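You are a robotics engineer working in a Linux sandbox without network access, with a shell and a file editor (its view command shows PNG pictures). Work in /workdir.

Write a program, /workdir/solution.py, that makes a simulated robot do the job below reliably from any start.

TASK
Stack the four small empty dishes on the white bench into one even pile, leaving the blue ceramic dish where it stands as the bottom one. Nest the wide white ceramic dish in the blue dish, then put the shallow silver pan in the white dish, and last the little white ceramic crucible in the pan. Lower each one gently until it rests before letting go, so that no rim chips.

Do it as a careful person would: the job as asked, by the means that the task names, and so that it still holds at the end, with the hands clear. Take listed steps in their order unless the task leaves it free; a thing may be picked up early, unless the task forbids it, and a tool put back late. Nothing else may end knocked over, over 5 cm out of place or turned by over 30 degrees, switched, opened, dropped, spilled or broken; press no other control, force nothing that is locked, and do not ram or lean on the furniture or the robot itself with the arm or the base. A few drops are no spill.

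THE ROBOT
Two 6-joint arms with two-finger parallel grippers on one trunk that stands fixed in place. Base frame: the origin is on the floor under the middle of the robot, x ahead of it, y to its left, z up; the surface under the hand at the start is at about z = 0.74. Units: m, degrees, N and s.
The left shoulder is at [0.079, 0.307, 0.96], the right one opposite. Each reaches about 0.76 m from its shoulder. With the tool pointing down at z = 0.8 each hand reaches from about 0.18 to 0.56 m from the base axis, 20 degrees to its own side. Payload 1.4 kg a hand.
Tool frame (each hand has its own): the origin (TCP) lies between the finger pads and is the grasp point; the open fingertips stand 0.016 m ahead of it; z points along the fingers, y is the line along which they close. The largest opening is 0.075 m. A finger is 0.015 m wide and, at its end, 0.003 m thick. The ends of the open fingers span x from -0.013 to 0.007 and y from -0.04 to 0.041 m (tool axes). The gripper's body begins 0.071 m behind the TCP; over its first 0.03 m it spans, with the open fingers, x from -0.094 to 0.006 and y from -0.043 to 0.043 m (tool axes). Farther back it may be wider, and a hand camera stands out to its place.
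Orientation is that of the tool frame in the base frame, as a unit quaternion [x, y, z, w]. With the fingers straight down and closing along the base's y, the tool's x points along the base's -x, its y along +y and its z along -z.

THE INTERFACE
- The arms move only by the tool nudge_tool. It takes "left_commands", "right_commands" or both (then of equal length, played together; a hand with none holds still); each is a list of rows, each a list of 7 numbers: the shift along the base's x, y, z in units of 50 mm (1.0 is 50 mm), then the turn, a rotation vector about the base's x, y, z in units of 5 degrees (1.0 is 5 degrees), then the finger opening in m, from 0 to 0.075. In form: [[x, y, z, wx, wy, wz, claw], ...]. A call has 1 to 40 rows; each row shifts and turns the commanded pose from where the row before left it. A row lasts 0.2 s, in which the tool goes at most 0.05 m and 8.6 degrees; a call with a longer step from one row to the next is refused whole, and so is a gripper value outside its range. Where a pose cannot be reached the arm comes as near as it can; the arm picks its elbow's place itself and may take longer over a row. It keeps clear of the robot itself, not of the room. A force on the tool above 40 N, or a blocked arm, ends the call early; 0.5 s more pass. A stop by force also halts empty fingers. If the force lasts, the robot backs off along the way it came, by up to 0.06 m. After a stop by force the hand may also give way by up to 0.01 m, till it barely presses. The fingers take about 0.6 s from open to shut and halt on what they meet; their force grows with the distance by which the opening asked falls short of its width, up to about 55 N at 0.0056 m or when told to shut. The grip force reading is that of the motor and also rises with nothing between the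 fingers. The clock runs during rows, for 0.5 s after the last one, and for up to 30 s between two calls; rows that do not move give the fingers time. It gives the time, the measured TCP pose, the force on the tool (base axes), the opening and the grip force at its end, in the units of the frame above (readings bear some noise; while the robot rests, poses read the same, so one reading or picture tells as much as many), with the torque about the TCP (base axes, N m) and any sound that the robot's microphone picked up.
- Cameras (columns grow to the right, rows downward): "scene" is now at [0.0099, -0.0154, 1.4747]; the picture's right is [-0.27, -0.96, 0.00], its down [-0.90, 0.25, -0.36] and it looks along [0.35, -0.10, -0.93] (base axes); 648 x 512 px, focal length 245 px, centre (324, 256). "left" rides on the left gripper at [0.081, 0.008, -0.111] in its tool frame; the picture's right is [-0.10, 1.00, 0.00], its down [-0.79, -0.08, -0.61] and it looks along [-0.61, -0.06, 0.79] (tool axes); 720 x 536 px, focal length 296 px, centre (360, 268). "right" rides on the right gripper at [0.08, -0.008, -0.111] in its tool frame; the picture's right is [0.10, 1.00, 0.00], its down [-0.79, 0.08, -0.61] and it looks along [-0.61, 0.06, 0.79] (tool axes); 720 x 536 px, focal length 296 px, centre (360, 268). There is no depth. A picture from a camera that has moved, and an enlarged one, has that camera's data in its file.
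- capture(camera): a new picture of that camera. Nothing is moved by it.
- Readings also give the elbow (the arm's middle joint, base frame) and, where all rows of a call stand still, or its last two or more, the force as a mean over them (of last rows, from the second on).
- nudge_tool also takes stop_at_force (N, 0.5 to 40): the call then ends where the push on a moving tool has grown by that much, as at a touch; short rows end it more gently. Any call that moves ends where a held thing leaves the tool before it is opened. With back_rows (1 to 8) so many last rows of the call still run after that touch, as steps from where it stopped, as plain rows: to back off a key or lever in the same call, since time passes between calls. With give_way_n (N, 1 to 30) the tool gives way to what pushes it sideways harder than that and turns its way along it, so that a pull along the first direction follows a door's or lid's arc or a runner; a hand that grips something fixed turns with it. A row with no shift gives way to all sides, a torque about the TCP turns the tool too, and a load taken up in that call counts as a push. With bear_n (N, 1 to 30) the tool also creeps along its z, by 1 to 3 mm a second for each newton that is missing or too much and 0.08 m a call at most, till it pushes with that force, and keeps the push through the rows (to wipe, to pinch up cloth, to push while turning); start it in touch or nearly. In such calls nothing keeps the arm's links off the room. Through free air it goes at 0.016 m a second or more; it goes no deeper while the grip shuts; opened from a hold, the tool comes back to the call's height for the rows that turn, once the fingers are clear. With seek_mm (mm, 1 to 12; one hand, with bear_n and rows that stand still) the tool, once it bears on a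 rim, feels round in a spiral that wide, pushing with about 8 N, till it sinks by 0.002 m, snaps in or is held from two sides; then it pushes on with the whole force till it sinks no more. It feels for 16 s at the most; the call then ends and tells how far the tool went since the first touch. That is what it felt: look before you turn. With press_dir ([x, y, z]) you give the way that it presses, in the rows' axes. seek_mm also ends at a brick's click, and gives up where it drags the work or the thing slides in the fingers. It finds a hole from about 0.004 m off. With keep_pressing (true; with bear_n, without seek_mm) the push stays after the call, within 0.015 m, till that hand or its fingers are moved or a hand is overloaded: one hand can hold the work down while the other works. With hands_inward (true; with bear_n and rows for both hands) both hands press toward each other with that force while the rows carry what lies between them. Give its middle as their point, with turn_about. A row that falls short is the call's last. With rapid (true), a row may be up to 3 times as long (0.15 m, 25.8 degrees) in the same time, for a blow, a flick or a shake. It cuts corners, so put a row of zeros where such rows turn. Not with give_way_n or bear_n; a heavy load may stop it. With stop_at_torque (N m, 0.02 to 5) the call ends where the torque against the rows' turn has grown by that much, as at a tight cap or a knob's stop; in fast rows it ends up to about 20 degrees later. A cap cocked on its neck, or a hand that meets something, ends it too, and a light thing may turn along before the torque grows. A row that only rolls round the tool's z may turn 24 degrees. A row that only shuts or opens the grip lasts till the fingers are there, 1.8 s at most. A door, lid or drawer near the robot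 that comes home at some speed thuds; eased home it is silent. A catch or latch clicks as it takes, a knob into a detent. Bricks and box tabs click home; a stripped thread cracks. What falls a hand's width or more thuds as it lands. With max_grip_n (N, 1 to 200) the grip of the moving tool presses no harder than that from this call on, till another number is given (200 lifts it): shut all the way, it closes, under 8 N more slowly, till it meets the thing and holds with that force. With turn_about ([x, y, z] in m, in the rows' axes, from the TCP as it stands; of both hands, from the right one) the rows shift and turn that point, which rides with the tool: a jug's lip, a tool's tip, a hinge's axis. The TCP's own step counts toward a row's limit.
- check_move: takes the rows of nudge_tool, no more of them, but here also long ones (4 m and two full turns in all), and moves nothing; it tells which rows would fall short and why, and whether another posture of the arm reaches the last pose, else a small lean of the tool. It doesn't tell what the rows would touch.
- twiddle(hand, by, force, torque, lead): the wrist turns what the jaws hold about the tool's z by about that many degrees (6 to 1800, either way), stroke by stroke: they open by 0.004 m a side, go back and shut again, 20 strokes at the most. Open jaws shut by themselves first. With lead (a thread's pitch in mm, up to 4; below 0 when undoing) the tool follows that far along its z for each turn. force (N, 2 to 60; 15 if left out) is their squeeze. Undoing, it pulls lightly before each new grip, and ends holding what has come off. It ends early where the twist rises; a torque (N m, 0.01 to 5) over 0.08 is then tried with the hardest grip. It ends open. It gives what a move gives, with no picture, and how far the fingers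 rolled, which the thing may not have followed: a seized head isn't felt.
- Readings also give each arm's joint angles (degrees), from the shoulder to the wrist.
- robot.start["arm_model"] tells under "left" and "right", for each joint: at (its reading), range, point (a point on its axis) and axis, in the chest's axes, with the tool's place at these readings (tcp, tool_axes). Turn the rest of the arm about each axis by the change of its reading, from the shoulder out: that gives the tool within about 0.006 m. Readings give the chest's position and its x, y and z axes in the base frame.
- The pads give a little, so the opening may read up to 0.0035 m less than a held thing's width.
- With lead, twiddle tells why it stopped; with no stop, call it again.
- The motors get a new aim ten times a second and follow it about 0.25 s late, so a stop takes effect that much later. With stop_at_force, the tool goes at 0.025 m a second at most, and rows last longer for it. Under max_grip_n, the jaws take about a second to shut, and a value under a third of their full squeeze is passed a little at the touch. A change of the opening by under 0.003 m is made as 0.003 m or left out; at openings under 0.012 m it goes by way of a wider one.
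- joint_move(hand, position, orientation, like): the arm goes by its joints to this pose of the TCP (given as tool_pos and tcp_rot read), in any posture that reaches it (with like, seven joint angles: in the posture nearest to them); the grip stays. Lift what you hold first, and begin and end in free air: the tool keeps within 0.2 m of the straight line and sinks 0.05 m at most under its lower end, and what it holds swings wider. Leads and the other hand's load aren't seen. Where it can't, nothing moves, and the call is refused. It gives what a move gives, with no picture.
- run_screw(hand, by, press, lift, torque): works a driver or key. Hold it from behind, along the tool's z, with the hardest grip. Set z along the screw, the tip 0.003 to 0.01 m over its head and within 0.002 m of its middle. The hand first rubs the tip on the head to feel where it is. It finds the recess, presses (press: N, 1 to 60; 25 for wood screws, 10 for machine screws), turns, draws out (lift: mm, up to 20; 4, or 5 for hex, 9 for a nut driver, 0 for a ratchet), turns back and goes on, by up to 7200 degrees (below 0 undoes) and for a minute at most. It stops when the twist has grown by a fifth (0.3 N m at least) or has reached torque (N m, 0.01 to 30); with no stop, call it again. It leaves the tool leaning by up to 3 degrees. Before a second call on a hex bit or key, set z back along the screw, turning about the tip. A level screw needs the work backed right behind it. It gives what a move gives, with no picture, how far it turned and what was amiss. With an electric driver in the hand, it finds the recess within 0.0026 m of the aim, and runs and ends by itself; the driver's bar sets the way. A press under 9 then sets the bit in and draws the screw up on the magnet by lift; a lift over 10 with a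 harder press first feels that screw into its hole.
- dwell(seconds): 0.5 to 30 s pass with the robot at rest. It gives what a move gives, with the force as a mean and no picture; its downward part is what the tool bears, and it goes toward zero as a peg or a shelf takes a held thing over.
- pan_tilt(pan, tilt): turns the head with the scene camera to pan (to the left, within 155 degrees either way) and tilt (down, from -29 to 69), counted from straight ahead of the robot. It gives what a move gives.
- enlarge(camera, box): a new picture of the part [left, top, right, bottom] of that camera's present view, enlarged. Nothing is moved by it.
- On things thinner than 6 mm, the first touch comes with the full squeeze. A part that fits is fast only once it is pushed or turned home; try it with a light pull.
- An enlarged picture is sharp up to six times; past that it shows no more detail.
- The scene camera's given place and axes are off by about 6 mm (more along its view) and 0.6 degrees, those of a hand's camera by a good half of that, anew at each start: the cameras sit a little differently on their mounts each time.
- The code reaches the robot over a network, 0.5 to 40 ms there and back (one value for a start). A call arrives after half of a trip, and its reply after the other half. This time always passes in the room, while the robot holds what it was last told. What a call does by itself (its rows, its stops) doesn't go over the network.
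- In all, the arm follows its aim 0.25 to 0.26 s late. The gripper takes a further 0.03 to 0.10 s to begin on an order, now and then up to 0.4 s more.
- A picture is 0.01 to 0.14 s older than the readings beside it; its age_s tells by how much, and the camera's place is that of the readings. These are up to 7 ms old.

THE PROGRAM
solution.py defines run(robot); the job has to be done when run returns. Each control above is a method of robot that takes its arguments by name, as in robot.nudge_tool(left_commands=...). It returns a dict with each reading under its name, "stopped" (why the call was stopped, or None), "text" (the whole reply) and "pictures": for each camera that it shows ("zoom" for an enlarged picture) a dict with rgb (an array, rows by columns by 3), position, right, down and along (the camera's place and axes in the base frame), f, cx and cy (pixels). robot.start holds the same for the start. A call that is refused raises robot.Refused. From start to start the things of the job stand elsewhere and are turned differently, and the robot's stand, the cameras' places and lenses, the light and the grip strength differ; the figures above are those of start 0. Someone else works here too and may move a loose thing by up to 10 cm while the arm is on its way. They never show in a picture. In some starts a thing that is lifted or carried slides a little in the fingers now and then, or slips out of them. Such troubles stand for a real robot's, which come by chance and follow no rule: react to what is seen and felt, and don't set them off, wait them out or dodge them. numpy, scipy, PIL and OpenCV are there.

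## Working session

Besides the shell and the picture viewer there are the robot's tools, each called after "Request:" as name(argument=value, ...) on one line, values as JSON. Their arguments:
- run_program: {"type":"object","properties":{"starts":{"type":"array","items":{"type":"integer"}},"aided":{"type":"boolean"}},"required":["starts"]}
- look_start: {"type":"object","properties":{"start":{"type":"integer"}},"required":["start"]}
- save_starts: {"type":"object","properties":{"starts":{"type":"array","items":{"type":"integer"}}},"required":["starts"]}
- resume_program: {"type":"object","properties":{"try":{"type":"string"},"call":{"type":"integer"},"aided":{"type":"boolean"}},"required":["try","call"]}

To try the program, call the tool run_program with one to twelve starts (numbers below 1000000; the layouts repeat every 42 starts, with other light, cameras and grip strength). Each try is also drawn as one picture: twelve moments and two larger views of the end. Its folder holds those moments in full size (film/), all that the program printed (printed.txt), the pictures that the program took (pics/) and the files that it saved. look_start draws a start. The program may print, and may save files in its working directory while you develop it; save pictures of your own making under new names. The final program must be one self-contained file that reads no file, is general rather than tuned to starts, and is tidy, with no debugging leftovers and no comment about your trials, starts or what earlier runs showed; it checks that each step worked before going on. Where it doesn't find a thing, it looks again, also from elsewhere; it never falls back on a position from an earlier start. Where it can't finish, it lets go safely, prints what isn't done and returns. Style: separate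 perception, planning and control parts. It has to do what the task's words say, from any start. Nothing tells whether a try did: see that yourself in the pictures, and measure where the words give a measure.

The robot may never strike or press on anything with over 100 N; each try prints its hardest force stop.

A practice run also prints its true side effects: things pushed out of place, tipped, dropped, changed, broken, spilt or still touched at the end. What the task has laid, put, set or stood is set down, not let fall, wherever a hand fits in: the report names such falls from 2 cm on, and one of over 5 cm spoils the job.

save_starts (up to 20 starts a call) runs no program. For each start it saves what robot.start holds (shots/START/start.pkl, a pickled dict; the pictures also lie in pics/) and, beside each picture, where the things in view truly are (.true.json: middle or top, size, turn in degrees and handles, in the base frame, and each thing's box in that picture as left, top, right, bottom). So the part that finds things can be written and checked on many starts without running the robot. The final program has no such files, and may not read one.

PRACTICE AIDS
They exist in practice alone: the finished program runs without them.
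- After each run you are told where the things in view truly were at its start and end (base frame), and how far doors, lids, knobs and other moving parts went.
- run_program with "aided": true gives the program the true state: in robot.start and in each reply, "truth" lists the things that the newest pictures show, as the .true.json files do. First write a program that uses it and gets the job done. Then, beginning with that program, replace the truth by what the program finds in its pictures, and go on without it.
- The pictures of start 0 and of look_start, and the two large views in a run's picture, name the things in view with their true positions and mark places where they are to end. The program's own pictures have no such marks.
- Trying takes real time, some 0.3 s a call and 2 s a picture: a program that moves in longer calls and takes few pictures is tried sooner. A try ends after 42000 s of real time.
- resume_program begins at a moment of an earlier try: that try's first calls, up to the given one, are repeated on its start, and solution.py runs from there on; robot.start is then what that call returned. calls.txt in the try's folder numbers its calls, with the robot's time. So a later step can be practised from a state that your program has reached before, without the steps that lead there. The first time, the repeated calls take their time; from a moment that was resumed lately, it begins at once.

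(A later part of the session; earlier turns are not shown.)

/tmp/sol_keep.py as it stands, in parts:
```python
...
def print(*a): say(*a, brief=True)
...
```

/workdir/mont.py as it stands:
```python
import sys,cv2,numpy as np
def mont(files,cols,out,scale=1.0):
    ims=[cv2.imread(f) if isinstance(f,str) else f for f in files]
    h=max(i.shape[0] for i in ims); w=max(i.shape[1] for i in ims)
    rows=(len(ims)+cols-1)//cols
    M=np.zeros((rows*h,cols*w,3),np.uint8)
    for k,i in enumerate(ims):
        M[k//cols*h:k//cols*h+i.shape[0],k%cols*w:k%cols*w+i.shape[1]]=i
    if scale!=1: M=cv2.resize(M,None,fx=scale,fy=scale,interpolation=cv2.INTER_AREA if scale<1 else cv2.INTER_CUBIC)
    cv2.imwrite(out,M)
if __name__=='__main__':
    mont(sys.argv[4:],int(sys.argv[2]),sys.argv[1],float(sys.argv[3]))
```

Request:
run_program(starts=[17,33,34,35,36,29,18,19,20,1,2,26], aided=true)

```text
start 17: the program ran to its end; ended at 220 s after 156 calls; force stops 0; side effects: none; picture: runs/022_start17/film.png
truly, at the start (base frame, m): etching dish middle [0.571, 0.196, 0.755], turned 93.0 degrees; rinsing dish middle [0.502, 0.015, 0.76], turned 59.0 degrees; weighing pan middle [0.624, -0.149, 0.748], turned 74.0 degrees; crucible middle [0.58, 0.369, 0.76], turned 6.0 degrees; lower grip lever middle [0.692, -0.181, 0.872], turned to 0.0 degrees (shut 0.0, open 55.0)
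truly, at the end (base frame, m): etching dish middle [0.502, 0.015, 0.782], turned 69.0 degrees; rinsing dish middle [0.502, 0.015, 0.76], turned 59.0 degrees; weighing pan middle [0.503, 0.015, 0.778], turned 81.0 degrees; crucible middle [0.506, 0.014, 0.795], turned -42.0 degrees
truly, parts that move: lower grip lever turns from 0 (shut) to 55 (open) degrees: 0 at the start, 0 to 0 on the way, 0 at the end; sanding disc turns from 0 (shut) to 360 (open) degrees: 0 at the start, 0 to 0 on the way, 0 at the end; belt tension lever turns from 0 (shut) to 40 (open) degrees: -0 at the start, -0 to -0 on the way, -0 at the end; belt sander power switch turns from 0 (shut) to 24 (open) degrees: -0 at the start, -0 to -0 on the way, -0 at the end; lower left grip jaw slides from 0 (shut) to 3 (open) mm: 0 at the start, 0 to 0 on the way, 0 at the end; lower right grip jaw slides from 0 (shut) to 3 (open) mm: 0 at the start, 0 to 0 on the way, 0 at the end; upper left grip jaw slides from 0 (shut) to 3 (open) mm: 0 at the start, 0 to 0 on the way, 0 at the end; upper grip lever turns from 0 (shut) to 55 (open) degrees: 0 at the start, 0 to 0 on the way, 0 at the end
156 The four dishes are in one even pile.
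156 END off [ 0  0 17] [1 0 5] [ 4 -1 35]

start 33: the program ran to its end; ended at 247 s after 165 calls; force stops 0; side effects: none; picture: runs/022_start33/film.png
truly, at the start (base frame, m): etching dish middle [0.517, 0.278, 0.755], turned -22.0 degrees; rinsing dish middle [0.56, 0.053, 0.76], turned 11.0 degrees; weighing pan middle [0.434, -0.214, 0.748], turned 158.0 degrees; crucible middle [0.461, 0.477, 0.76], turned -131.0 degrees; lower grip lever middle [0.642, -0.231, 0.872], turned to 0.0 degrees (shut 0.0, open 55.0)
truly, at the end (base frame, m): etching dish middle [0.559, 0.053, 0.781], turned -47.0 degrees; rinsing dish middle [0.559, 0.053, 0.76], turned 11.0 degrees; weighing pan middle [0.56, 0.053, 0.777], turned -167.0 degrees; crucible middle [0.56, 0.053, 0.794], turned 169.0 degrees; upper grip lever middle [0.642, -0.428, 0.922], turned to 0.0 degrees (shut 0.0, open 55.0)
truly, parts that move: lower grip lever turns from 0 (shut) to 55 (open) degrees: 0 at the start, 0 to 0 on the way, 0 at the end; upper grip lever turns from 0 (shut) to 55 (open) degrees: 0 at the start, 0 to 0 on the way, 0 at the end; sanding disc turns from 0 (shut) to 360 (open) degrees: 0 at the start, 0 to 0 on the way, 0 at the end; belt sander power switch turns from 0 (shut) to 24 (open) degrees: -0 at the start, -0 to -0 on the way, -0 at the end; belt tension lever turns from 0 (shut) to 40 (open) degrees: -0 at the start, -0 to -0 on the way, -0 at the end; lower left grip jaw slides from 0 (shut) to 3 (open) mm: 0 at the start, 0 to 0 on the way, 0 at the end; upper left grip jaw slides from 0 (shut) to 3 (open) mm: 0 at the start, 0 to 0 on the way, 0 at the end; lower right grip jaw slides from 0 (shut) to 3 (open) mm: 0 at the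 start, 0 to 0 on the way, 0 at the end
 13 Looking again: the hand does not get over the white dish.
165 The four dishes are in one even pile.
165 END off [ 0  0 16] [1 0 4] [ 1  0 34]

start 34: the program ran to its end; ended at 227 s after 154 calls; force stops 0; side effects: none; picture: runs/022_start34/film.png
truly, at the start (base frame, m): etching dish middle [0.507, 0.366, 0.755], turned -100.0 degrees; rinsing dish middle [0.5, 0.151, 0.76], turned 50.0 degrees; weighing pan middle [0.49, -0.199, 0.748], turned -32.0 degrees; crucible middle [0.491, 0.506, 0.76], turned 86.0 degrees
truly, at the end (base frame, m): etching dish middle [0.5, 0.151, 0.782], turned -113.0 degrees; rinsing dish middle [0.5, 0.151, 0.76], turned 50.0 degrees; weighing pan middle [0.501, 0.152, 0.778], turned 37.0 degrees; crucible middle [0.498, 0.152, 0.794], turned 85.0 degrees
truly, parts that move: belt tension lever turns from 0 (shut) to 40 (open) degrees: -0 at the start, -0 to -0 on the way, -0 at the end; belt sander power switch turns from 0 (shut) to 24 (open) degrees: -0 at the start, -0 to -0 on the way, -0 at the end; sanding disc turns from 0 (shut) to 360 (open) degrees: 0 at the start, 0 to 0 on the way, 0 at the end; lower grip lever turns from 0 (shut) to 55 (open) degrees: 0 at the start, 0 to 0 on the way, 0 at the end; upper grip lever turns from 0 (shut) to 55 (open) degrees: 0 at the start, 0 to 0 on the way, 0 at the end; lower left grip jaw slides from 0 (shut) to 3 (open) mm: 0 at the start, 0 to 0 on the way, 0 at the end; lower right grip jaw slides from 0 (shut) to 3 (open) mm: 0 at the start, 0 to 0 on the way, 0 at the end; upper left grip jaw slides from 0 (shut) to 3 (open) mm: 0 at the start, 0 to 0 on the way, 0 at the end
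 99 Looking again: a way is out of reach of the right arm.
154 The four dishes are in one even pile.
154 END off [ 0  0 17] [1 1 5] [-2  1 34]

start 35: the program ran to its end; ended at 252 s after 164 calls; force stops 0; side effects: none; picture: runs/022_start35/film.png
truly, at the start (base frame, m): etching dish middle [0.503, 0.17, 0.755], turned -21.0 degrees; rinsing dish middle [0.491, -0.046, 0.76], turned 18.0 degrees; weighing pan middle [0.492, -0.275, 0.748], turned -102.0 degrees; crucible middle [0.537, 0.308, 0.76], turned 88.0 degrees; lower grip lever middle [0.692, -0.281, 0.872], turned to 0.0 degrees (shut 0.0, open 55.0)
truly, at the end (base frame, m): etching dish middle [0.492, -0.045, 0.782], turned -43.0 degrees; rinsing dish middle [0.492, -0.045, 0.76], turned 18.0 degrees; weighing pan middle [0.493, -0.045, 0.778], turned -87.0 degrees; crucible middle [0.494, -0.045, 0.795], turned 30.0 degrees
truly, parts that move: lower grip lever turns from 0 (shut) to 55 (open) degrees: 0 at the start, 0 to 0 on the way, 0 at the end; sanding disc turns from 0 (shut) to 360 (open) degrees: 0 at the start, 0 to 0 on the way, 0 at the end; belt sander power switch turns from 0 (shut) to 24 (open) degrees: -0 at the start, -0 to -0 on the way, -0 at the end; belt tension lever turns from 0 (shut) to 40 (open) degrees: -0 at the start, -0 to -0 on the way, -0 at the end; lower left grip jaw slides from 0 (shut) to 3 (open) mm: 0 at the start, 0 to 0 on the way, 0 at the end; upper grip lever turns from 0 (shut) to 55 (open) degrees: 0 at the start, 0 to 0 on the way, 0 at the end; lower right grip jaw slides from 0 (shut) to 3 (open) mm: 0 at the start, 0 to 0 on the way, 0 at the end; upper right grip jaw slides from 0 (shut) to 3 (open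) mm: 0 at the start, 0 to 0 on the way, 0 at the end
124 Looking again: the crucible is not where it was.
164 The four dishes are in one even pile.
164 END off [ 0  0 17] [1 0 5] [ 2  0 35]

start 36: the program ran to its end; ended at 221 s after 153 calls; force stops 0; side effects: none; picture: runs/022_start36/film.png
truly, at the start (base frame, m): etching dish middle [0.433, 0.168, 0.755], turned 93.0 degrees; rinsing dish middle [0.54, -0.001, 0.76], turned -111.0 degrees; weighing pan middle [0.453, -0.293, 0.748], turned 89.0 degrees; crucible middle [0.459, 0.276, 0.76], turned 13.0 degrees; lower grip lever middle [0.642, -0.281, 0.872], turned to 0.0 degrees (shut 0.0, open 55.0); upper left grip jaw middle [0.688, -0.364, 0.995], slid to 0.0 (shut 0.0, open 0.003); belt tension lever middle [0.742, 0.205, 0.944], turned to -0.0 degrees (shut 0.0, open 40.0)
truly, at the end (base frame, m): etching dish middle [0.539, 0.0, 0.779], turned 67.0 degrees; rinsing dish middle [0.539, -0.001, 0.76], turned -111.0 degrees; weighing pan middle [0.541, 0.0, 0.775], turned 128.0 degrees; crucible middle [0.539, 0.0, 0.791], turned -11.0 degrees; upper grip lever middle [0.642, -0.478, 0.922], turned to 0.0 degrees (shut 0.0, open 55.0)
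truly, parts that move: lower grip lever turns from 0 (shut) to 55 (open) degrees: 0 at the start, 0 to 0 on the way, 0 at the end; upper left grip jaw slides from 0 (shut) to 3 (open) mm: 0 at the start, 0 to 0 on the way, 0 at the end; belt tension lever turns from 0 (shut) to 40 (open) degrees: -0 at the start, -0 to -0 on the way, -0 at the end; sanding disc turns from 0 (shut) to 360 (open) degrees: 0 at the start, 0 to 0 on the way, 0 at the end; belt sander power switch turns from 0 (shut) to 24 (open) degrees: -0 at the start, -0 to -0 on the way, -0 at the end; upper grip lever turns from 0 (shut) to 55 (open) degrees: 0 at the start, 0 to 0 on the way, 0 at the end; lower left grip jaw slides from 0 (shut) to 3 (open) mm: 0 at the start, 0 to 0 on the way, 0 at the end; lower right grip jaw slides from 0 (shut) to 3 (open) mm: 0 at the start, 0 to 0 on the way, 0 at the end
153 The four dishes are in one even pile.
153 END off [ 0  1 14] [2 1 2] [ 0  1 31]

start 29: the program ran to its end; ended at 252 s after 162 calls; force stops 0; side effects: none; picture: runs/022_start29/film.png
truly, at the start (base frame, m): etching dish middle [0.573, 0.271, 0.755], turned 21.0 degrees; rinsing dish middle [0.604, 0.059, 0.76], turned 90.0 degrees; weighing pan middle [0.496, -0.088, 0.748], turned -22.0 degrees; crucible middle [0.517, 0.464, 0.76], turned -119.0 degrees
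truly, at the end (base frame, m): etching dish middle [0.603, 0.059, 0.779], turned -14.0 degrees; rinsing dish middle [0.603, 0.059, 0.76], turned 90.0 degrees; weighing pan middle [0.603, 0.059, 0.775], turned 7.0 degrees; crucible middle [0.604, 0.056, 0.791], turned -115.0 degrees
truly, parts that move: sanding disc turns from 0 (shut) to 360 (open) degrees: 0 at the start, 0 to 0 on the way, 0 at the end; belt sander power switch turns from 0 (shut) to 24 (open) degrees: -0 at the start, -0 to -0 on the way, -0 at the end; belt tension lever turns from 0 (shut) to 40 (open) degrees: -0 at the start, -0 to -0 on the way, -0 at the end; lower grip lever turns from 0 (shut) to 55 (open) degrees: 0 at the start, 0 to 0 on the way, 0 at the end; lower left grip jaw slides from 0 (shut) to 3 (open) mm: 0 at the start, 0 to 0 on the way, 0 at the end; lower right grip jaw slides from 0 (shut) to 3 (open) mm: 0 at the start, 0 to 0 on the way, 0 at the end; upper left grip jaw slides from 0 (shut) to 3 (open) mm: 0 at the start, 0 to 0 on the way, 0 at the end; upper right grip jaw slides from 0 (shut) to 3 (open) mm: 0 at the start, 0 to 0 on the way, 0 at the end
149 PLAN pan right 0.84 [ 0. 19.] [-24.  36.] RELAY [524.  -56.  753.5]
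156 Looking again: the pan is not where it was.
162 The four dishes are in one even pile.
162 END off [ 0  0 14] [0 0 2] [ 1 -3 31]

start 18: the program ran to its end; ended at 231 s after 151 calls; force stops 0; side effects: none; picture: runs/022_start18/film.png
truly, at the start (base frame, m): etching dish middle [0.583, 0.145, 0.755], turned -108.0 degrees; rinsing dish middle [0.536, -0.034, 0.76], turned 20.0 degrees; weighing pan middle [0.569, -0.177, 0.748], turned -86.0 degrees; crucible middle [0.585, 0.269, 0.76], turned 168.0 degrees
truly, at the end (base frame, m): etching dish middle [0.536, -0.033, 0.782], turned -120.0 degrees; rinsing dish middle [0.536, -0.033, 0.76], turned 20.0 degrees; weighing pan middle [0.537, -0.032, 0.778], turned -71.0 degrees; crucible middle [0.54, -0.035, 0.795], turned 164.0 degrees
truly, parts that move: sanding disc turns from 0 (shut) to 360 (open) degrees: 0 at the start, 0 to 0 on the way, 0 at the end; belt sander power switch turns from 0 (shut) to 24 (open) degrees: -0 at the start, -0 to -0 on the way, -0 at the end; belt tension lever turns from 0 (shut) to 40 (open) degrees: -0 at the start, -0 to -0 on the way, -0 at the end; lower grip lever turns from 0 (shut) to 55 (open) degrees: 0 at the start, 0 to 0 on the way, 0 at the end; lower left grip jaw slides from 0 (shut) to 3 (open) mm: 0 at the start, 0 to 0 on the way, 0 at the end; lower right grip jaw slides from 0 (shut) to 3 (open) mm: 0 at the start, 0 to 0 on the way, 0 at the end; upper left grip jaw slides from 0 (shut) to 3 (open) mm: 0 at the start, 0 to 0 on the way, 0 at the end; upper grip lever turns from 0 (shut) to 55 (open) degrees: 0 at the start, 0 to 0 on the way, 0 at the end
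 58 Looking again: the pan is not where it was.
151 The four dishes are in one even pile.
151 END off [ 0  0 17] [1 1 5] [ 4 -2 35]

start 19: the program ran to its end; ended at 237 s after 160 calls; force stops 0; side effects: none; picture: runs/022_start19/film.png
truly, at the start (base frame, m): etching dish middle [0.548, 0.207, 0.755], turned -11.0 degrees; rinsing dish middle [0.53, 0.04, 0.76], turned 63.0 degrees; weighing pan middle [0.62, -0.235, 0.748], turned -58.0 degrees; crucible middle [0.533, 0.31, 0.76], turned 3.0 degrees
truly, at the end (base frame, m): etching dish middle [0.529, 0.04, 0.782], turned -24.0 degrees; rinsing dish middle [0.529, 0.04, 0.76], turned 63.0 degrees; weighing pan middle [0.531, 0.039, 0.778], turned -47.0 degrees; crucible middle [0.528, 0.041, 0.795], turned -21.0 degrees
truly, parts that move: sanding disc turns from 0 (shut) to 360 (open) degrees: 0 at the start, 0 to 0 on the way, 0 at the end; belt sander power switch turns from 0 (shut) to 24 (open) degrees: -0 at the start, -0 to -0 on the way, -0 at the end; belt tension lever turns from 0 (shut) to 40 (open) degrees: -0 at the start, -0 to -0 on the way, -0 at the end; lower grip lever turns from 0 (shut) to 55 (open) degrees: 0 at the start, 0 to 0 on the way, 0 at the end; lower left grip jaw slides from 0 (shut) to 3 (open) mm: 0 at the start, 0 to 0 on the way, 0 at the end; upper grip lever turns from 0 (shut) to 55 (open) degrees: 0 at the start, 0 to 0 on the way, 0 at the end; lower right grip jaw slides from 0 (shut) to 3 (open) mm: 0 at the start, 0 to 0 on the way, 0 at the end; upper right grip jaw slides from 0 (shut) to 3 (open) mm: 0 at the start, 0 to 0 on the way, 0 at the end
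160 The four dishes are in one even pile.
160 END off [ 0  0 17] [ 2 -1  5] [-1  1 35]

start 20: the program ran to its end; ended at 397 s after 258 calls; force stops 0; side effects: none; picture: runs/022_start20/film.png
truly, at the start (base frame, m): etching dish middle [0.508, -0.007, 0.755], turned 154.0 degrees; rinsing dish middle [0.57, -0.287, 0.76], turned -146.0 degrees; weighing pan middle [0.494, -0.494, 0.748], turned 146.0 degrees; crucible middle [0.4, 0.136, 0.76], turned 158.0 degrees; sanding disc middle [0.685, 0.395, 0.965], turned to 0.0 degrees (shut 0.0, open 360.0); lower grip lever middle [0.642, -0.281, 0.872], turned to 0.0 degrees (shut 0.0, open 55.0); upper left grip jaw middle [0.688, -0.364, 0.995], slid to 0.0 (shut 0.0, open 0.003); upper right grip jaw middle [0.688, -0.395, 0.995], slid to 0.0 (shut 0.0, open 0.003); belt sander power switch middle [0.72, 0.395, 0.799], turned to -0.0 degrees (shut 0.0, open 24.0); lower left grip jaw middle [0.688, -0.364, 0.859], slid to 0.0 (shut 0.0, open 0.003)
truly, at the end (base frame, m): etching dish middle [0.57, -0.287, 0.781], turned 130.0 degrees; rinsing dish middle [0.57, -0.287, 0.76], turned -146.0 degrees; weighing pan middle [0.572, -0.289, 0.777], turned 166.0 degrees; crucible middle [0.571, -0.285, 0.794], turned 98.0 degrees
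truly, parts that move: sanding disc turns from 0 (shut) to 360 (open) degrees: 0 at the start, 0 to 0 on the way, 0 at the end; lower grip lever turns from 0 (shut) to 55 (open) degrees: 0 at the start, 0 to 0 on the way, -0 at the end; upper left grip jaw slides from 0 (shut) to 3 (open) mm: 0 at the start, 0 to 0 on the way, 0 at the end; upper right grip jaw slides from 0 (shut) to 3 (open) mm: 0 at the start, 0 to 0 on the way, 0 at the end; belt sander power switch turns from 0 (shut) to 24 (open) degrees: -0 at the start, -0 to -0 on the way, -0 at the end; lower left grip jaw slides from 0 (shut) to 3 (open) mm: 0 at the start, 0 to 0 on the way, 0 at the end; upper grip lever turns from 0 (shut) to 55 (open) degrees: 0 at the start, 0 to 0 on the way, 0 at the end; lower right grip jaw slides from 0 (shut) to 3 (open) mm: 0 at the start, 0 to 0 on the way, 0 at the end
185 Looking again: the crucible does not sit evenly.
258 The four dishes are in one even pile.
258 END off [ 0  0 16] [ 2 -2  4] [ 1  2 34]

start 1: the program ran to its end; ended at 228 s after 158 calls; force stops 0; side effects: none; picture: runs/022_start1/film.png
truly, at the start (base frame, m): etching dish middle [0.551, 0.149, 0.755], turned -72.0 degrees; rinsing dish middle [0.56, -0.059, 0.76], turned -72.0 degrees; weighing pan middle [0.483, -0.267, 0.748], turned -141.0 degrees; crucible middle [0.411, 0.229, 0.76], turned 118.0 degrees; upper grip lever middle [0.642, -0.228, 0.922], turned to 0.0 degrees (shut 0.0, open 55.0); upper right grip jaw middle [0.688, -0.145, 0.995], slid to 0.0 (shut 0.0, open 0.003); upper left grip jaw middle [0.688, -0.114, 0.995], slid to 0.0 (shut 0.0, open 0.003); lower grip lever middle [0.642, -0.031, 0.872], turned to 0.0 degrees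 (shut 0.0, open 55.0); lower right grip jaw middle [0.688, -0.145, 0.859], slid to 0.0 (shut 0.0, open 0.003); lower left grip jaw middle [0.688, -0.114, 0.859], slid to 0.0 (shut 0.0, open 0.003); crosshead up button middle [0.562, -0.543, 1.04], slid to -0.0 (shut 0.0, open 0.004); crosshead middle [0.692, -0.135, 1.219], slid to -0.0 (shut 0.0, open 0.28); test speed dial middle [0.558, -0.556, 0.852], turned to 120.0 degrees (shut 0.0, open 240.0)
truly, at the end (base frame, m): etching dish middle [0.561, -0.059, 0.781], turned -105.0 degrees; rinsing dish middle [0.561, -0.058, 0.76], turned -72.0 degrees; weighing pan middle [0.563, -0.058, 0.778], turned -148.0 degrees; crucible middle [0.561, -0.059, 0.794], turned 52.0 degrees; crosshead down button middle [0.562, -0.543, 0.998], slid to -0.0 (shut 0.0, open 0.004); tensile test button middle [0.562, -0.543, 0.945], slid to -0.0 (shut 0.0, open 0.004); test speed dial middle [0.558, -0.556, 0.852], turned to 120.0 degrees (shut 0.0, open 240.0); tensile tester main switch middle [0.557, -0.63, 0.848], turned to 0.0 degrees (shut 0.0, open 90.0)
truly, parts that move: upper grip lever turns from 0 (shut) to 55 (open) degrees: 0 at the start, 0 to 0 on the way, 0 at the end; upper right grip jaw slides from 0 (shut) to 3 (open) mm: 0 at the start, 0 to 0 on the way, 0 at the end; upper left grip jaw slides from 0 (shut) to 3 (open) mm: 0 at the start, 0 to 0 on the way, 0 at the end; lower grip lever turns from 0 (shut) to 55 (open) degrees: 0 at the start, 0 to 0 on the way, 0 at the end; lower right grip jaw slides from 0 (shut) to 3 (open) mm: 0 at the start, 0 to 0 on the way, 0 at the end; lower left grip jaw slides from 0 (shut) to 3 (open) mm: 0 at the start, 0 to 0 on the way, 0 at the end; crosshead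 up button slides from 0 (shut) to 4 (open) mm: -0 at the start, -0 to -0 on the way, -0 at the end; crosshead slides from 0 (shut) to 280 (open) mm: -0 at the start, -0 to -0 on the way, -0 at the end
158 The four dishes are in one even pile.
158 END off [ 0 -1 16] [2 0 5] [ 0 -1 34]

start 2: the program ran to its end; ended at 384 s after 270 calls; force stops 0; side effects: none; picture: runs/022_start2/film.png
truly, at the start (base frame, m): etching dish middle [0.578, 0.11, 0.755], turned -131.0 degrees; rinsing dish middle [0.527, -0.07, 0.76], turned -138.0 degrees; weighing pan middle [0.511, -0.269, 0.748], turned 180.0 degrees; crucible middle [0.615, 0.252, 0.76], turned -129.0 degrees; lower grip lever middle [0.692, -0.181, 0.872], turned to 0.0 degrees (shut 0.0, open 55.0)
truly, at the end (base frame, m): etching dish middle [0.533, -0.073, 0.782], turned -149.0 degrees; rinsing dish middle [0.533, -0.073, 0.76], turned -139.0 degrees; weighing pan middle [0.535, -0.072, 0.778], turned -163.0 degrees; crucible middle [0.532, -0.073, 0.795], turned -149.0 degrees
truly, parts that move: lower grip lever turns from 0 (shut) to 55 (open) degrees: 0 at the start, 0 to 0 on the way, 0 at the end; sanding disc turns from 0 (shut) to 360 (open) degrees: 0 at the start, 0 to 0 on the way, 0 at the end; belt tension lever turns from 0 (shut) to 40 (open) degrees: -0 at the start, -0 to -0 on the way, -0 at the end; belt sander power switch turns from 0 (shut) to 24 (open) degrees: -0 at the start, -0 to -0 on the way, -0 at the end; lower left grip jaw slides from 0 (shut) to 3 (open) mm: 0 at the start, 0 to 0 on the way, 0 at the end; lower right grip jaw slides from 0 (shut) to 3 (open) mm: 0 at the start, 0 to 0 on the way, 0 at the end; upper left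 grip jaw slides from 0 (shut) to 3 (open) mm: 0 at the start, 0 to 0 on the way, 0 at the end; upper right grip jaw slides from 0 (shut) to 3 (open) mm: 0 at the start, 0 to 0 on the way, 0 at the end
 24 Looking again: the left arm stopped: stopped in row 5 (left hand): the held thing left the tool; the commanded pose is now the measured one.
112 Looking again: the pan is not where it was.
131 Looking again: the right arm stopped: stopped in row 6 (right hand): the held thing left the tool; the commanded pose is now the measured one.
270 The four dishes are in one even pile.
270 END off [ 0  0 17] [2 1 5] [-1  0 35]

start 26: the program ran to its end; ended at 230 s after 162 calls; force stops 0; side effects: none; picture: runs/022_start26/film.png
truly, at the start (base frame, m): etching dish middle [0.589, 0.206, 0.755], turned -81.0 degrees; rinsing dish middle [0.523, 0.002, 0.76], turned 94.0 degrees; weighing pan middle [0.555, -0.208, 0.748], turned -90.0 degrees; crucible middle [0.398, 0.339, 0.76], turned -133.0 degrees; lower grip lever middle [0.642, -0.231, 0.872], turned to 0.0 degrees (shut 0.0, open 55.0); upper left grip jaw middle [0.688, -0.314, 0.995], slid to 0.0 (shut 0.0, open 0.003); sanding disc middle [0.685, 0.445, 0.965], turned to 0.0 degrees (shut 0.0, open 360.0); upper right grip jaw middle [0.688, -0.345, 0.995], slid to 0.0 (shut 0.0, open 0.003)
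truly, at the end (base frame, m): etching dish middle [0.522, 0.003, 0.78], turned -106.0 degrees; rinsing dish middle [0.522, 0.003, 0.76], turned 95.0 degrees; weighing pan middle [0.523, 0.003, 0.776], turned -100.0 degrees; crucible middle [0.523, 0.002, 0.793], turned -122.0 degrees
truly, parts that move: lower grip lever turns from 0 (shut) to 55 (open) degrees: 0 at the start, 0 to 0 on the way, 0 at the end; upper left grip jaw slides from 0 (shut) to 3 (open) mm: 0 at the start, 0 to 0 on the way, 0 at the end; sanding disc turns from 0 (shut) to 360 (open) degrees: 0 at the start, 0 to 0 on the way, 0 at the end; upper right grip jaw slides from 0 (shut) to 3 (open) mm: 0 at the start, 0 to 0 on the way, 0 at the end; belt sander power switch turns from 0 (shut) to 24 (open) degrees: -0 at the start, -0 to -0 on the way, -0 at the end; belt tension lever turns from 0 (shut) to 40 (open) degrees: -0 at the start, -0 to -0 on the way, -0 at the end; lower left grip jaw slides from 0 (shut) to 3 (open) mm: 0 at the start, 0 to 0 on the way, 0 at the end; lower right grip jaw slides from 0 (shut) to 3 (open) mm: 0 at the start, 0 to 0 on the way, 0 at the end
162 The four dishes are in one even pile.
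162 END off [ 0  0 15] [1 0 3] [ 1 -1 33]
```

```bash
cd /workdir && cat brief.sh; echo ---33; awk '$1>=7 && $1<=22' runs/022_start33/log.txt | cut -c1-200; echo ---34; awk '$1>=93 && $1<=104' runs/022_start34/log.txt | cut -c1-200; echo ---29;  awk '$1>=143' runs/022_start29/log.txt | cut -c1-200
```

```text
#!/bin/sh
# brief.sh run from to : log without creeps and survey rows
awk -v a=$2 -v b=$3 '$1>=a && $1<=b' runs/$1/log.txt | grep -v -E "$4^\s*[0-9]+     (blue|white|pan|cruci) " | sed -E 's/ +/ /g; s/\[ /[/g; s/ \]/]/g' | cut -c1-170
---33
  7   fit white 0.57 [562.1  54.6 785.6] moved [-4.5 -0.4 -8.4] tilt [ 0.5 -0.6] T[517. 278. 755.] foot 0.74 tilt 0
  7 SURVEY pile 1
  7     blue  0.64 [566.7  55.  780. ] 0.0 T[560.  53. 760.] foot 0.74 tilt 0
  7     white 0.56 [524.7 282.8 770. ] 0.0 T[517. 278. 755.] foot 0.74 tilt 0
  7     pan 0.61 [ 438.5 -213.2  753.5] 0.0 T[ 434. -214.  748.] foot 0.74 tilt 0
  7     cruci 0.65 [469.6 485.8 780. ] 0.0 T[461. 477. 760.] foot 0.74 tilt 0
  7 PLAN white dish left 0.77 [ 0. 15.] [ 12. -12.] 
  8     travel lead [0. 0. 0. 0. 0. 0.] q [-15  36  82  53  88  -3] off [0. 0. 0. 0. 0. 0.]
  9   fingers (0.06,) 0.0598 0.0
 11   fingers (0.02,) 0.0198 0.2
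 12 calibrate left [572. 424. 740.] True [ 3.3  0.  -5.7]
 13     travel lead [0. 0. 0. 0. 0. 0.] q [  8  33 102  27  90 -69] off [0. 0. 0. 0. 0. 0.]
 13 Looking again: the hand does not get over the white dish.
 14     travel lead [-0.8  0.4 -0.8  1.   0.2  0. ] q [-38  -8 108  79  90 -39] off [0. 0. 0. 0. 0. 0.]
 19   fit white 0.56 [562.8  54.9 784.2] moved [-3.4 -0.2 -9.8] tilt [ 0.3 -0.5] T[517. 278. 755.] foot 0.74 tilt 0
 19 SURVEY pile 1
 19     blue  0.63 [566.2  55.1 780. ] 0.0 T[560.  53. 760.] foot 0.74 tilt 0
 19     white 0.57 [524.2 282.7 770. ] 0.0 T[517. 278. 755.] foot 0.74 tilt 0
 19     pan 0.61 [ 438.3 -212.9  753.5] 0.0 T[ 434. -214.  748.] foot 0.74 tilt 0
 19     cruci 0.63 [469.1 485.5 780. ] 0.0 T[461. 477. 760.] foot 0.74 tilt 0
 19 PLAN white dish left 0.78 [ 0. 15.] [ 12. -12.] 
 20     travel lead [-0.   0.2 -0.2  0.1 -0.1  0. ] q [ 12  27 105  35  96 -67] off [0. 0. 0. 0. 0. 0.]
 21   fit white 0.58 [516.5 282.2 764.8] moved [-7.7 -0.5 -5.2] tilt [ 3.2 -3. ] T[517. 278. 755.] foot 0.74 tilt 0
 22     creep z 795.5 err [ 1.2 -0.2 -3.8] [-0.5  0.  -0.3] F [-1.5, 1.2, 1.6] w 0.0281
---34
 93   fit white 0.58 [503.6 150.3 797.6] moved [0.2 0.4 0.3] tilt [-0.1 -0. ] T[500. 151. 782.] foot 0.765 tilt 1
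 93   follow white 0.58 moved [0.2 0.4 0.3]
 93   fit pan 0.73 [506.2 153.5 785.2] moved [ 2.5  3.2 -0.8] tilt [-0.2 -0.3] T[503. 154. 778.] foot 0.77 tilt 1
 93   panlook 0.58 0.73 rel [  2.5   3.2 -12.3] true [  3.    3.  -12.2] tips [-18.2 -19.8  -6.9]
 94     creep z 792.8 err [ 0.5  1.  -1.6] [ 0.2 -0.2  0.1] F [6.6, 6.2, -1.6] w 0.0053
 95   fit white 0.59 [503.4 150.2 797.7] moved [-0.3 -0.1  0.1] tilt [-0.2 -0.2] T[500. 151. 782.] foot 0.765 tilt 1
 95   follow white 0.58 moved [-0.2 -0.1  0.1]
 95   fit pan 0.73 [504.7 152.1 785.5] moved [ 1.3  1.9 -0.7] tilt [-0.3 -0.4] T[501. 153. 778.] foot 0.77 tilt 1
 95   panlook 0.58 0.73 rel [  1.3   1.9 -12.2] true [  1.    2.  -12.2] tips [-18.6 -20.5  -6.8]
 96     creep z 792.8 err [ 0.3  0.8 -1.8] [0. 0. 0.] F [7.0, 6.9, -0.5] w 0.0053
 97   fit white 0.57 [503.3 150.  797.4] moved [-0.1 -0.2 -0.3] tilt [-0.2 -0.2] T[500. 151. 782.] foot 0.765 tilt 1
 97   follow white 0.57 moved [-0.1 -0.2 -0.3]
 97   fit pan 0.73 [503.9 151.1 785.2] moved [ 0.5  1.1 -0.7] tilt [-0.3 -0.4] T[501. 152. 778.] foot 0.77 tilt 1
 97   panlook 0.57 0.73 rel [  0.5   1.1 -12.2] true [  1.    1.  -12.2] tips [-18.8 -20.6  -6.6]
 98     creep z 809.5 err [-1.9 -1.2 -3.3] [-0.8  0.5 -0.1] F [-2.8, -4.0, 1.6] w 0.0053
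 99     creep z 838.6 err [ 1.   0.1 -4. ] [-0.   0.1 -0.6] F [8.6, 8.6, -1.2] w 0.0053
 99 Looking again: a way is out of reach of the right arm.
101     travel lead [ 0.1  0.5 -0.6  0.5  0.5  0.1] q [-39  -8 108  80  90 -39] off [ 0.2 -0.5  0.9 -0.6  0.4  0.1]
---29
144     travel lead [-0.6  0.  -0.2  0.5  0.3 -0.7] q [-39  -7 107  80  90 -38] off [ 0.  -0.  -0.5  0.3  0.   0.2]
149   fit white 0.50 [614.4  68.  792.6] moved [ 0.8 -0.6 -1.4] tilt [ 0.4 -2.8] T[603.  59. 779.] foot 0.761 tilt 1
149   fit pan 0.40 [604.4  63.7 777.5] moved [-8.8 -4.2 -5. ] tilt [0.9 0. ] T[603.  59. 775.] foot 0.766 tilt 1
149 SURVEY pile 2
149     blue  0.00 [613.6  68.7 780. ] 0.0 T[603.  59. 760.] foot 0.74 tilt 0
149     white 0.50 [613.2  67.9 794. ] 0.0 T[603.  59. 779.] foot 0.761 tilt 1
149     pan 0.45 [ 472.  -695.8  753.5] 0.0 T[603.  59. 775.] foot 0.766 tilt 1
149 PLAN pan right 0.84 [ 0. 19.] [-24.  36.] RELAY [524.  -56.  753.5]
150     travel lead [ 0.2  0.6 -0.2 -0.7  0.2  0.1] q [ -1  28 103  35  90  -1] off [0. 0. 0. 0. 0. 0.]
151   fingers (0.06,) 0.06 0.0
153   fingers (0.02,) 0.0199 0.1
154 calibrate right [ 524. -296.  740.] True [ 0.9  0.9 -0.6]
155     travel lead [ 0.4  0.3  0.5 -0.5  0.6  0.5] q [-53  52  65  46  81  62] off [0. 0. 0. 0. 0. 0.]
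156   fit pan 0.06 [ 473.1 -693.6  755.2] moved [1.  2.2 1.7] tilt [0.8 0.6] T[603.  59. 775.] foot 0.766 tilt 1
156 Looking again: the pan is not where it was.
157     travel lead [ 0.1 -0.8  0.6  0.2  0.3 -0.9] q [-39  -7 106  80  90 -38] off [0. 0. 0. 0. 0. 0.]
162   fit white 0.63 [594.   67.2 812.2] moved [-11.4  -0.3  18.2] tilt [-1.5 -0.4] T[603.  59. 779.] foot 0.761 tilt 1
162   fit pan 0.53 [595.9  67.8 798.4] moved [-13.3  -0.9  15.9] tilt [-1.9 -0.8] T[603.  59. 775.] foot 0.766 tilt 1
162   fit cruci 0.65 [599.4  65.1 825.9] moved [-9.6 -4.2 14.9] tilt [-1.8  0.3] T[604.  56. 791.] foot 0.771 tilt 1
162 SURVEY pile 4
162     blue  0.00 [605.4  67.5 780. ] 0.0 T[603.  59. 760.] foot 0.74 tilt 0
162     white 0.63 [609.2  68.8 794. ] 0.0 T[603.  59. 779.] foot 0.761 tilt 1
162     pan 0.53 [609.   69.2 782.5] 0.0 T[603.  59. 775.] foot 0.766 tilt 1
162     cruci 0.65 [612.2  66.3 811. ] 0.0 T[604.  56. 791.] foot 0.771 tilt 1
162 The four dishes are in one even pile.
162 END off [ 0  0 14] [0 0 2] [ 1 -3 31]
```

```bash
cd /workdir && python3 mont.py v/m.png 2 1.0 runs/022_start29/f149_whi.jpg runs/022_start29/f162_whi.jpg; python3 -c "
import cv2
a=cv2.imread('/workdir/runs/022_start29/f149_whi.jpg');b=cv2.imread('/workdir/runs/022_start29/f162_whi.jpg');print(a.shape,b.shape)"; ./brief.sh 022_start20 130 200 'travel|'
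```

```text
(512, 648, 3) (512, 648, 3)
130 fit cruci 0.66 [575.4 -286.6 833.1] moved [-0.2 -0.1 0.1] tilt [-0.8 0.] T[571. -287. 823.] foot 0.802 tilt 2
130 fit white 0.60 [574.1 -287.4 785.6] moved [-0.2 -0.5 -1.] tilt [0.2 0.] T[570. -287. 781.] foot 0.765 tilt 1
130 follow white 0.60 moved [-0.2 -0.5 -1.]
130 held [-4.9 0.3 -10.6] [-28.6 -0.3] level [3.1 -2.6 0.2] rel [1.4 0.9 47.4] true [1. 0. 47.]
131 creep z 821.7 err [1.4 0.8 17.7] [-0.1 -0.9 0.1] F [-12.0, 0.9, 6.3] w 0.0393
132 creep z 821.3 err [1.4 0.8 17.3] [-0.1 -0.9 0.1] F [-11.6, 0.9, 9.9] w 0.0393
133 fit cruci 0.67 [575.2 -286.6 833.] moved [-0.2 -0.1 0.1] tilt [-0.9 0.] T[571. -287. 823.] foot 0.802 tilt 2
133 fit white 0.61 [574.1 -287.4 785.6] moved [-0.1 -0. -0.] tilt [0.1 0.] T[570. -287. 781.] foot 0.765 tilt 1
133 follow white 0.61 moved [-0.1 -0. -0.]
133 held [-4.9 0.3 -10.6] [-28.6 -0.3] level [3.2 -2.7 0.2] rel [1.3 0.9 47.3] true [1. 0. 47.]
134 creep z 821.5 err [1.3 1.1 17.5] [-0.1 -0.9 0.1] F [-8.0, 1.3, 7.3] w 0.0393
135 creep z 821.1 err [1.5 1.1 17.1] [-0.1 -1. 0.4] F [-13.2, 1.3, 10.1] w 0.0393
136 fit cruci 0.67 [575.3 -286.3 832.8] moved [-0.1 -0. 0.] tilt [-1. 0.] T[570. -287. 823.] foot 0.802 tilt 2
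136 fit white 0.61 [574.2 -287.3 785.7] moved [0. 0.1 0.1] tilt [-0. -0.] T[570. -287. 781.] foot 0.765 tilt 1
136 follow white 0.61 moved [0. 0.1 0.1]
136 held [-4.9 0.3 -10.6] [-28.6 -0.3] level [3.1 -2.7 0.2] rel [1.3 1. 47.] true [0. 0. 47.]
137 creep z 820.6 err [1.7 2.1 22.6] [0.1 -1.2 0.2] F [-18.9, 1.0, 7.5] w 0.0393
138 creep z 820.5 err [1.9 2.4 26.5] [0.3 -1. -0.] F [-14.0, 1.0, 9.7] w 0.0393
139 fit cruci 0.66 [575.7 -285. 832.2] moved [-0.1 -0.1 0.1] tilt [-1. -0.3] T[571. -286. 822.] foot 0.801 tilt 2
139 fit white 0.59 [574.3 -287.4 785.6] moved [0.2 -0. -0.1] tilt [0. 0.] T[570. -287. 781.] foot 0.765 tilt 1
139 follow white 0.59 moved [0.2 -0. -0.1]
139 held [-4.9 0.3 -10.6] [-28.6 -0.3] level [3.1 -2.7 0.2] rel [1.5 2.4 46.5] true [1. 1. 46.]
140 creep z 824.9 err [-1.7 -0.9 -3.6] [0.2 0.7 -0.3] F [-0.2, 0.2, -3.2] w 0.0393
141 creep z 822.1 err [1.6 2. 18.1] [0.2 -0.7 -0.] F [-12.6, -0.1, 8.5] w 0.0393
142 creep z 821.6 err [2. 1.8 17.6] [0.1 -1.1 0.2] F [-13.6, 0.6, 9.0] w 0.0393
143 fit cruci 0.67 [575.1 -286.8 833.2] moved [0. 0. 0.] tilt [-1.1 -0.1] T[570. -287. 823.] foot 0.802 tilt 2
143 fit white 0.60 [574.1 -287.7 785.6] moved [-0.2 -0.4 -0.] tilt [-0.1 0.1] T[570. -287. 781.] foot 0.765 tilt 1
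143 follow white 0.60 moved [-0.2 -0.4 -0.1]
143 held [-4.9 0.3 -10.6] [-28.6 -0.3] level [3.3 -2.6 0.2] rel [1. 0.8 47.7] true [0. 0. 47.]
144 creep z 821.2 err [2. 2.1 23.3] [0.2 -1. 0.2] F [-8.2, 0.4, 9.8] w 0.0393
145 creep z 820.4 err [3.1 2. 26.5] [0.2 -1.4 0.1] F [-8.1, 1.8, 10.2] w 0.0393
146 creep z 819.8 err [3.4 2.4 27.4] [0.2 -1.6 0.2] F [-10.9, 2.1, 10.5] w 0.0393
147 creep z 819.5 err [3.6 2.5 28.6] [0.3 -1.7 0.3] F [-10.2, 1.3, 10.6] w 0.0393
148 fit cruci 0.67 [576.1 -286.6 831.2] moved [-0.2 -0.1 0.1] tilt [-1.7 -0.3] T[572. -287. 822.] foot 0.8 tilt 3
148 fit white 0.60 [574.2 -287.7 785.3] moved [0.1 -0.1 -0.2] tilt [0. 0.] T[570. -287. 781.] foot 0.765 tilt 1
148 follow white 0.60 moved [0.1 -0.1 -0.2]
148 held [-4.9 0.3 -10.6] [-28.6 -0.3] level [3.3 -2.7 0.2] rel [2. 1.3 45.8] true [2. 0. 46.]
149 creep z 823.9 err [-1.5 -1.2 -3.6] [-0.1 0.7 -0.1] F [-0.9, 0.8, -1.8] w 0.0393
150 creep z 822.5 err [3.3 1.5 18.8] [0.1 -0.9 0.1] F [-6.8, 0.5, 8.5] w 0.0393
151 creep z 821.5 err [4.1 1.5 17.8] [0.1 -1.3 0.1] F [-9.1, 2.2, 11.0] w 0.0393
152 fit cruci 0.67 [575.3 -288.3 833.2] moved [-0. -0.1 0.] tilt [-1.3 -0.1] T[571. -289. 824.] foot 0.802 tilt 2
152 fit white 0.60 [574. -287.7 785.4] moved [-0.2 -0. 0.] tilt [0.1 0.] T[570. -287. 781.] foot 0.765 tilt 1
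152 follow white 0.60 moved [-0.2 -0. 0.]
152 held [-4.9 0.3 -10.6] [-28.6 -0.3] level [3.3 -2.7 0.2] rel [1.3 -0.5 47.8] true [1. -2. 48.]
153 creep z 821.3 err [4.4 1.5 23.6] [0. -1.6 0.1] F [-3.4, 1.9, 9.5] w 0.0393
154 creep z 819.5 err [3.6 1.3 25.8] [-0. -1.6 0.3] F [-10.3, 1.6, 9.4] w 0.0393
155 creep z 819.2 err [3.7 1.4 27.] [0.1 -1.6 0.3] F [-10.7, 0.8, 9.4] w 0.0393
156 creep z 819.0 err [3.9 1.5 28.3] [0.1 -1.8 0.3] F [-15.8, 1.9, 9.9] w 0.0393
157 fit cruci 0.69 [574.8 -288.3 830.7] moved [-0.1 -0.1 0.1] tilt [-1.7 -0.2] T[570. -289. 821.] foot 0.799 tilt 3
157 fit white 0.61 [574.2 -287.7 785.5] moved [0.1 0. 0.1] tilt [-0.1 -0.] T[570. -287. 781.] foot 0.765 tilt 1
157 follow white 0.61 moved [0.1 0. 0.1]
157 held [-4.9 0.3 -10.6] [-28.6 -0.3] level [3.3 -2.7 0.2] rel [0.8 -0.5 45.2] true [0. -2. 45.]
158 creep z 825.6 err [-2.1 -3.9 -1.4] [0.2 0.7 -0.3] F [2.6, 0.3, -2.8] w 0.0393
159 creep z 822.7 err [2.2 -0.4 18.9] [0.1 -0.8 -0.3] F [-7.0, -0.1, 5.6] w 0.0393
160 creep z 793.4 err [-4.3 -0.8 -10.4] [0. 1.1 -0.3] F [1.1, 0.2, 1.0] w 0.0393
161 fit cruci 0.59 [563.4 -291.4 806.5] moved [-3.1 -1.1 1.4] tilt [1.4 -0.5] T[561. -292. 794.] foot 0.774 tilt 0
161 fit white 0.58 [573.7 -285.7 786.9] moved [-0.5 2. 1.4] tilt [-0. -0.2] T[570. -287. 781.] foot 0.765 tilt 1
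161 follow white 0.58 moved [-0.5 2. 1.4]
161 held [-4.9 0.3 -10.6] [-28.6 -0.3] level [3.1 -2.7 0.2] rel [-7.2 -4.5 18.2] true [-9. -5. 18.]
162 creep z 798.2 err [-0.2 -1.3 -1.] [-0.1 0.5 -0.3] F [3.0, -0.3, -1.6] w 0.0393
163 creep z 799.5 err [0.5 -1.1 4.3] [-0.1 -0.2 -0.4] F [0.8, -0.8, -1.3] w 0.0393
164 fit cruci 0.63 [569.9 -288.8 811.4] moved [-0.4 -0.2 0.2] tilt [-0.6 0.1] T[566. -292. 800.] foot 0.78 tilt 1
164 fit white 0.60 [573.8 -284.5 786.5] moved [0.1 1.3 -0.4] tilt [-0.1 0.] T[570. -287. 781.] foot 0.765 tilt 1
164 follow white 0.60 moved [0.1 1.3 -0.4]
164 held [-4.9 0.3 -10.6] [-28.6 -0.3] level [3.1 -2.6 0.2] rel [-3.3 -4.1 24.7] true [-4. -5. 24.]
165 creep z 806.1 err [-1.1 0. -1.4] [0.1 0.2 0.] F [-0.3, -0.1, -1.9] w 0.0393
166 creep z 806.4 err [-0.4 -2.1 1.6] [0.1 0.1 -0.2] F [-6.4, -0.2, 1.3] w 0.0393
167 creep z 805.2 err [-0.8 -2.4 0.4] [-0.3 0.5 -0.2] F [-2.2, -1.2, -0.5] w 0.0393
168 fit cruci 0.64 [569.9 -287.1 817.5] moved [-1. -0.5 0.7] tilt [-0.2 0.] T[566. -290. 806.] foot 0.785 tilt 1
168 fit white 0.61 [574.1 -284.3 786.9] moved [0.4 0.2 0.5] tilt [-0.1 0.1] T[570. -287. 781.] foot 0.765 tilt 1
168 follow white 0.61 moved [0.4 0.2 0.5]
168 held [-4.9 0.3 -10.6] [-28.6 -0.3] level [3.2 -2.6 0.2] rel [-3.1 -2.3 29.9] true [-4. -3. 30.]
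169 creep z 818.1 err [-1.7 0.6 -2.1] [0.1 0.7 -0.] F [0.0, 0.2, -3.2] w 0.0393
171 creep z 789.6 err [0.7 -3.5 1.8] [-0.1 0.1 -0.4] F [-4.5, -6.1, 0.1] w 0.0393
172 creep z 788.7 err [0.1 -1.5 0.9] [-0.2 0.2 -0.3] F [-1.5, -3.4, -0.1] w 0.0393
173 creep z 785.5 err [-1.2 -2.4 0.7] [-0.3 0.3 -0.4] F [-0.7, -1.3, 1.8] w 0.0393
174 creep z 779.6 err [-1.1 -1.6 -1.2] [-0.3 0.2 -0.3] F [-6.9, -11.4, 0.9] w 0.0393
175 creep z 779.4 err [-0.7 0.3 1.6] [0. -0. -0.3] F [0.2, -1.9, 0.0] w 0.0393
176 creep z 774.8 err [0. -2.9 0.] [-0.1 0.1 -0.4] F [-0.8, 0.0, 1.2] w 0.0393
177 creep z 772.6 err [-0.1 -0.5 0.8] [-0. -0.3 -0.1] F [-3.7, -4.4, 1.7] w 0.0393
178 creep z 769.9 err [-0.9 -0.3 1.1] [-0.1 0. 0.2] F [-3.1, -4.0, 1.6] w 0.0393
179 creep z 769.7 err [1.4 -0.6 3.9] [0.2 -0. 0.] F [-2.7, -2.9, -0.2] w 0.0393
180 creep z 763.7 err [-1.4 -0.8 0.9] [-0. 0.1 0.1] F [0.0, 0.7, 1.7] w 0.0393
181 creep z 763.2 err [-0.1 1.3 3.4] [-0. 0.1 0.2] F [0.6, 0.4, 3.1] w 0.0393
182 creep z 763.2 err [1.8 -0.1 6.4] [0.2 -0. 0.] F [2.1, 4.7, 3.3] w 0.0393
182 RELEASE crucible T[401. 135. 761.] foot 0.739 tilt 3
184 fingers (0.0553, 5) 0.0552 0.0
185 creep z 791.9 err [-0.2 -1.6 -2.5] [-0.2 0.5 -0.] F [-1.4, -0.5, -0.1] w 0.0552
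185 Looking again: the crucible does not sit evenly.
192 fit white 0.70 [565.8 -282.4 801.6] moved [-6. 3.1 7.6] tilt [-1. -0.5] T[570. -287. 781.] foot 0.765 tilt 1
192 fit pan 0.57 [569.9 -284.5 786.1] moved [-1.8 1. 3.6] tilt [-0.3 0.4] T[572. -289. 777.] foot 0.769 tilt 1
192 fit cruci 0.46 [548.5 -309.2 799.1] moved [-24.2 -23.2 -11.9] tilt [0.3 0.1] T[401. 136. 760.] foot 0.74 tilt 0
192 SURVEY pile 3
192 PLAN crucible right 0.75 [-28. 0.] [24. -36.] 
195 fit cruci 0.61 [413.3 119.3 772.8] moved [10. -23.7 -7.2] tilt [-0.5 5.7] T[401. 136. 760.] foot 0.74 tilt 0
196 creep z 801.5 err [-1.2 -2.2 0.2] [-0.1 0.1 -0.4] F [-7.0, -8.2, 0.7] w 0.0644
197 fit cruci 0.63 [411.9 125.4 774.2] moved [-0.8 -1. 2.2] tilt [0.4 0.2] T[401. 136. 760.] foot 0.74 tilt 0
198 creep z 765.2 err [-0.7 -2.6 0.4] [-0.3 -0.2 -0.4] F [-6.2, -7.8, 0.9] w 0.0644
199 creep z 764.9 err [0.6 -1.4 0.1] [-0.4 -0.3 -0.2] F [-2.4, -4.3, 0.4] w 0.0644
200 fit cruci 0.62 [411.5 125.5 775.3] moved [-0.6 -0. 0.9] tilt [0.1 0.] T[401. 136. 760.] foot 0.74 tilt 0
```

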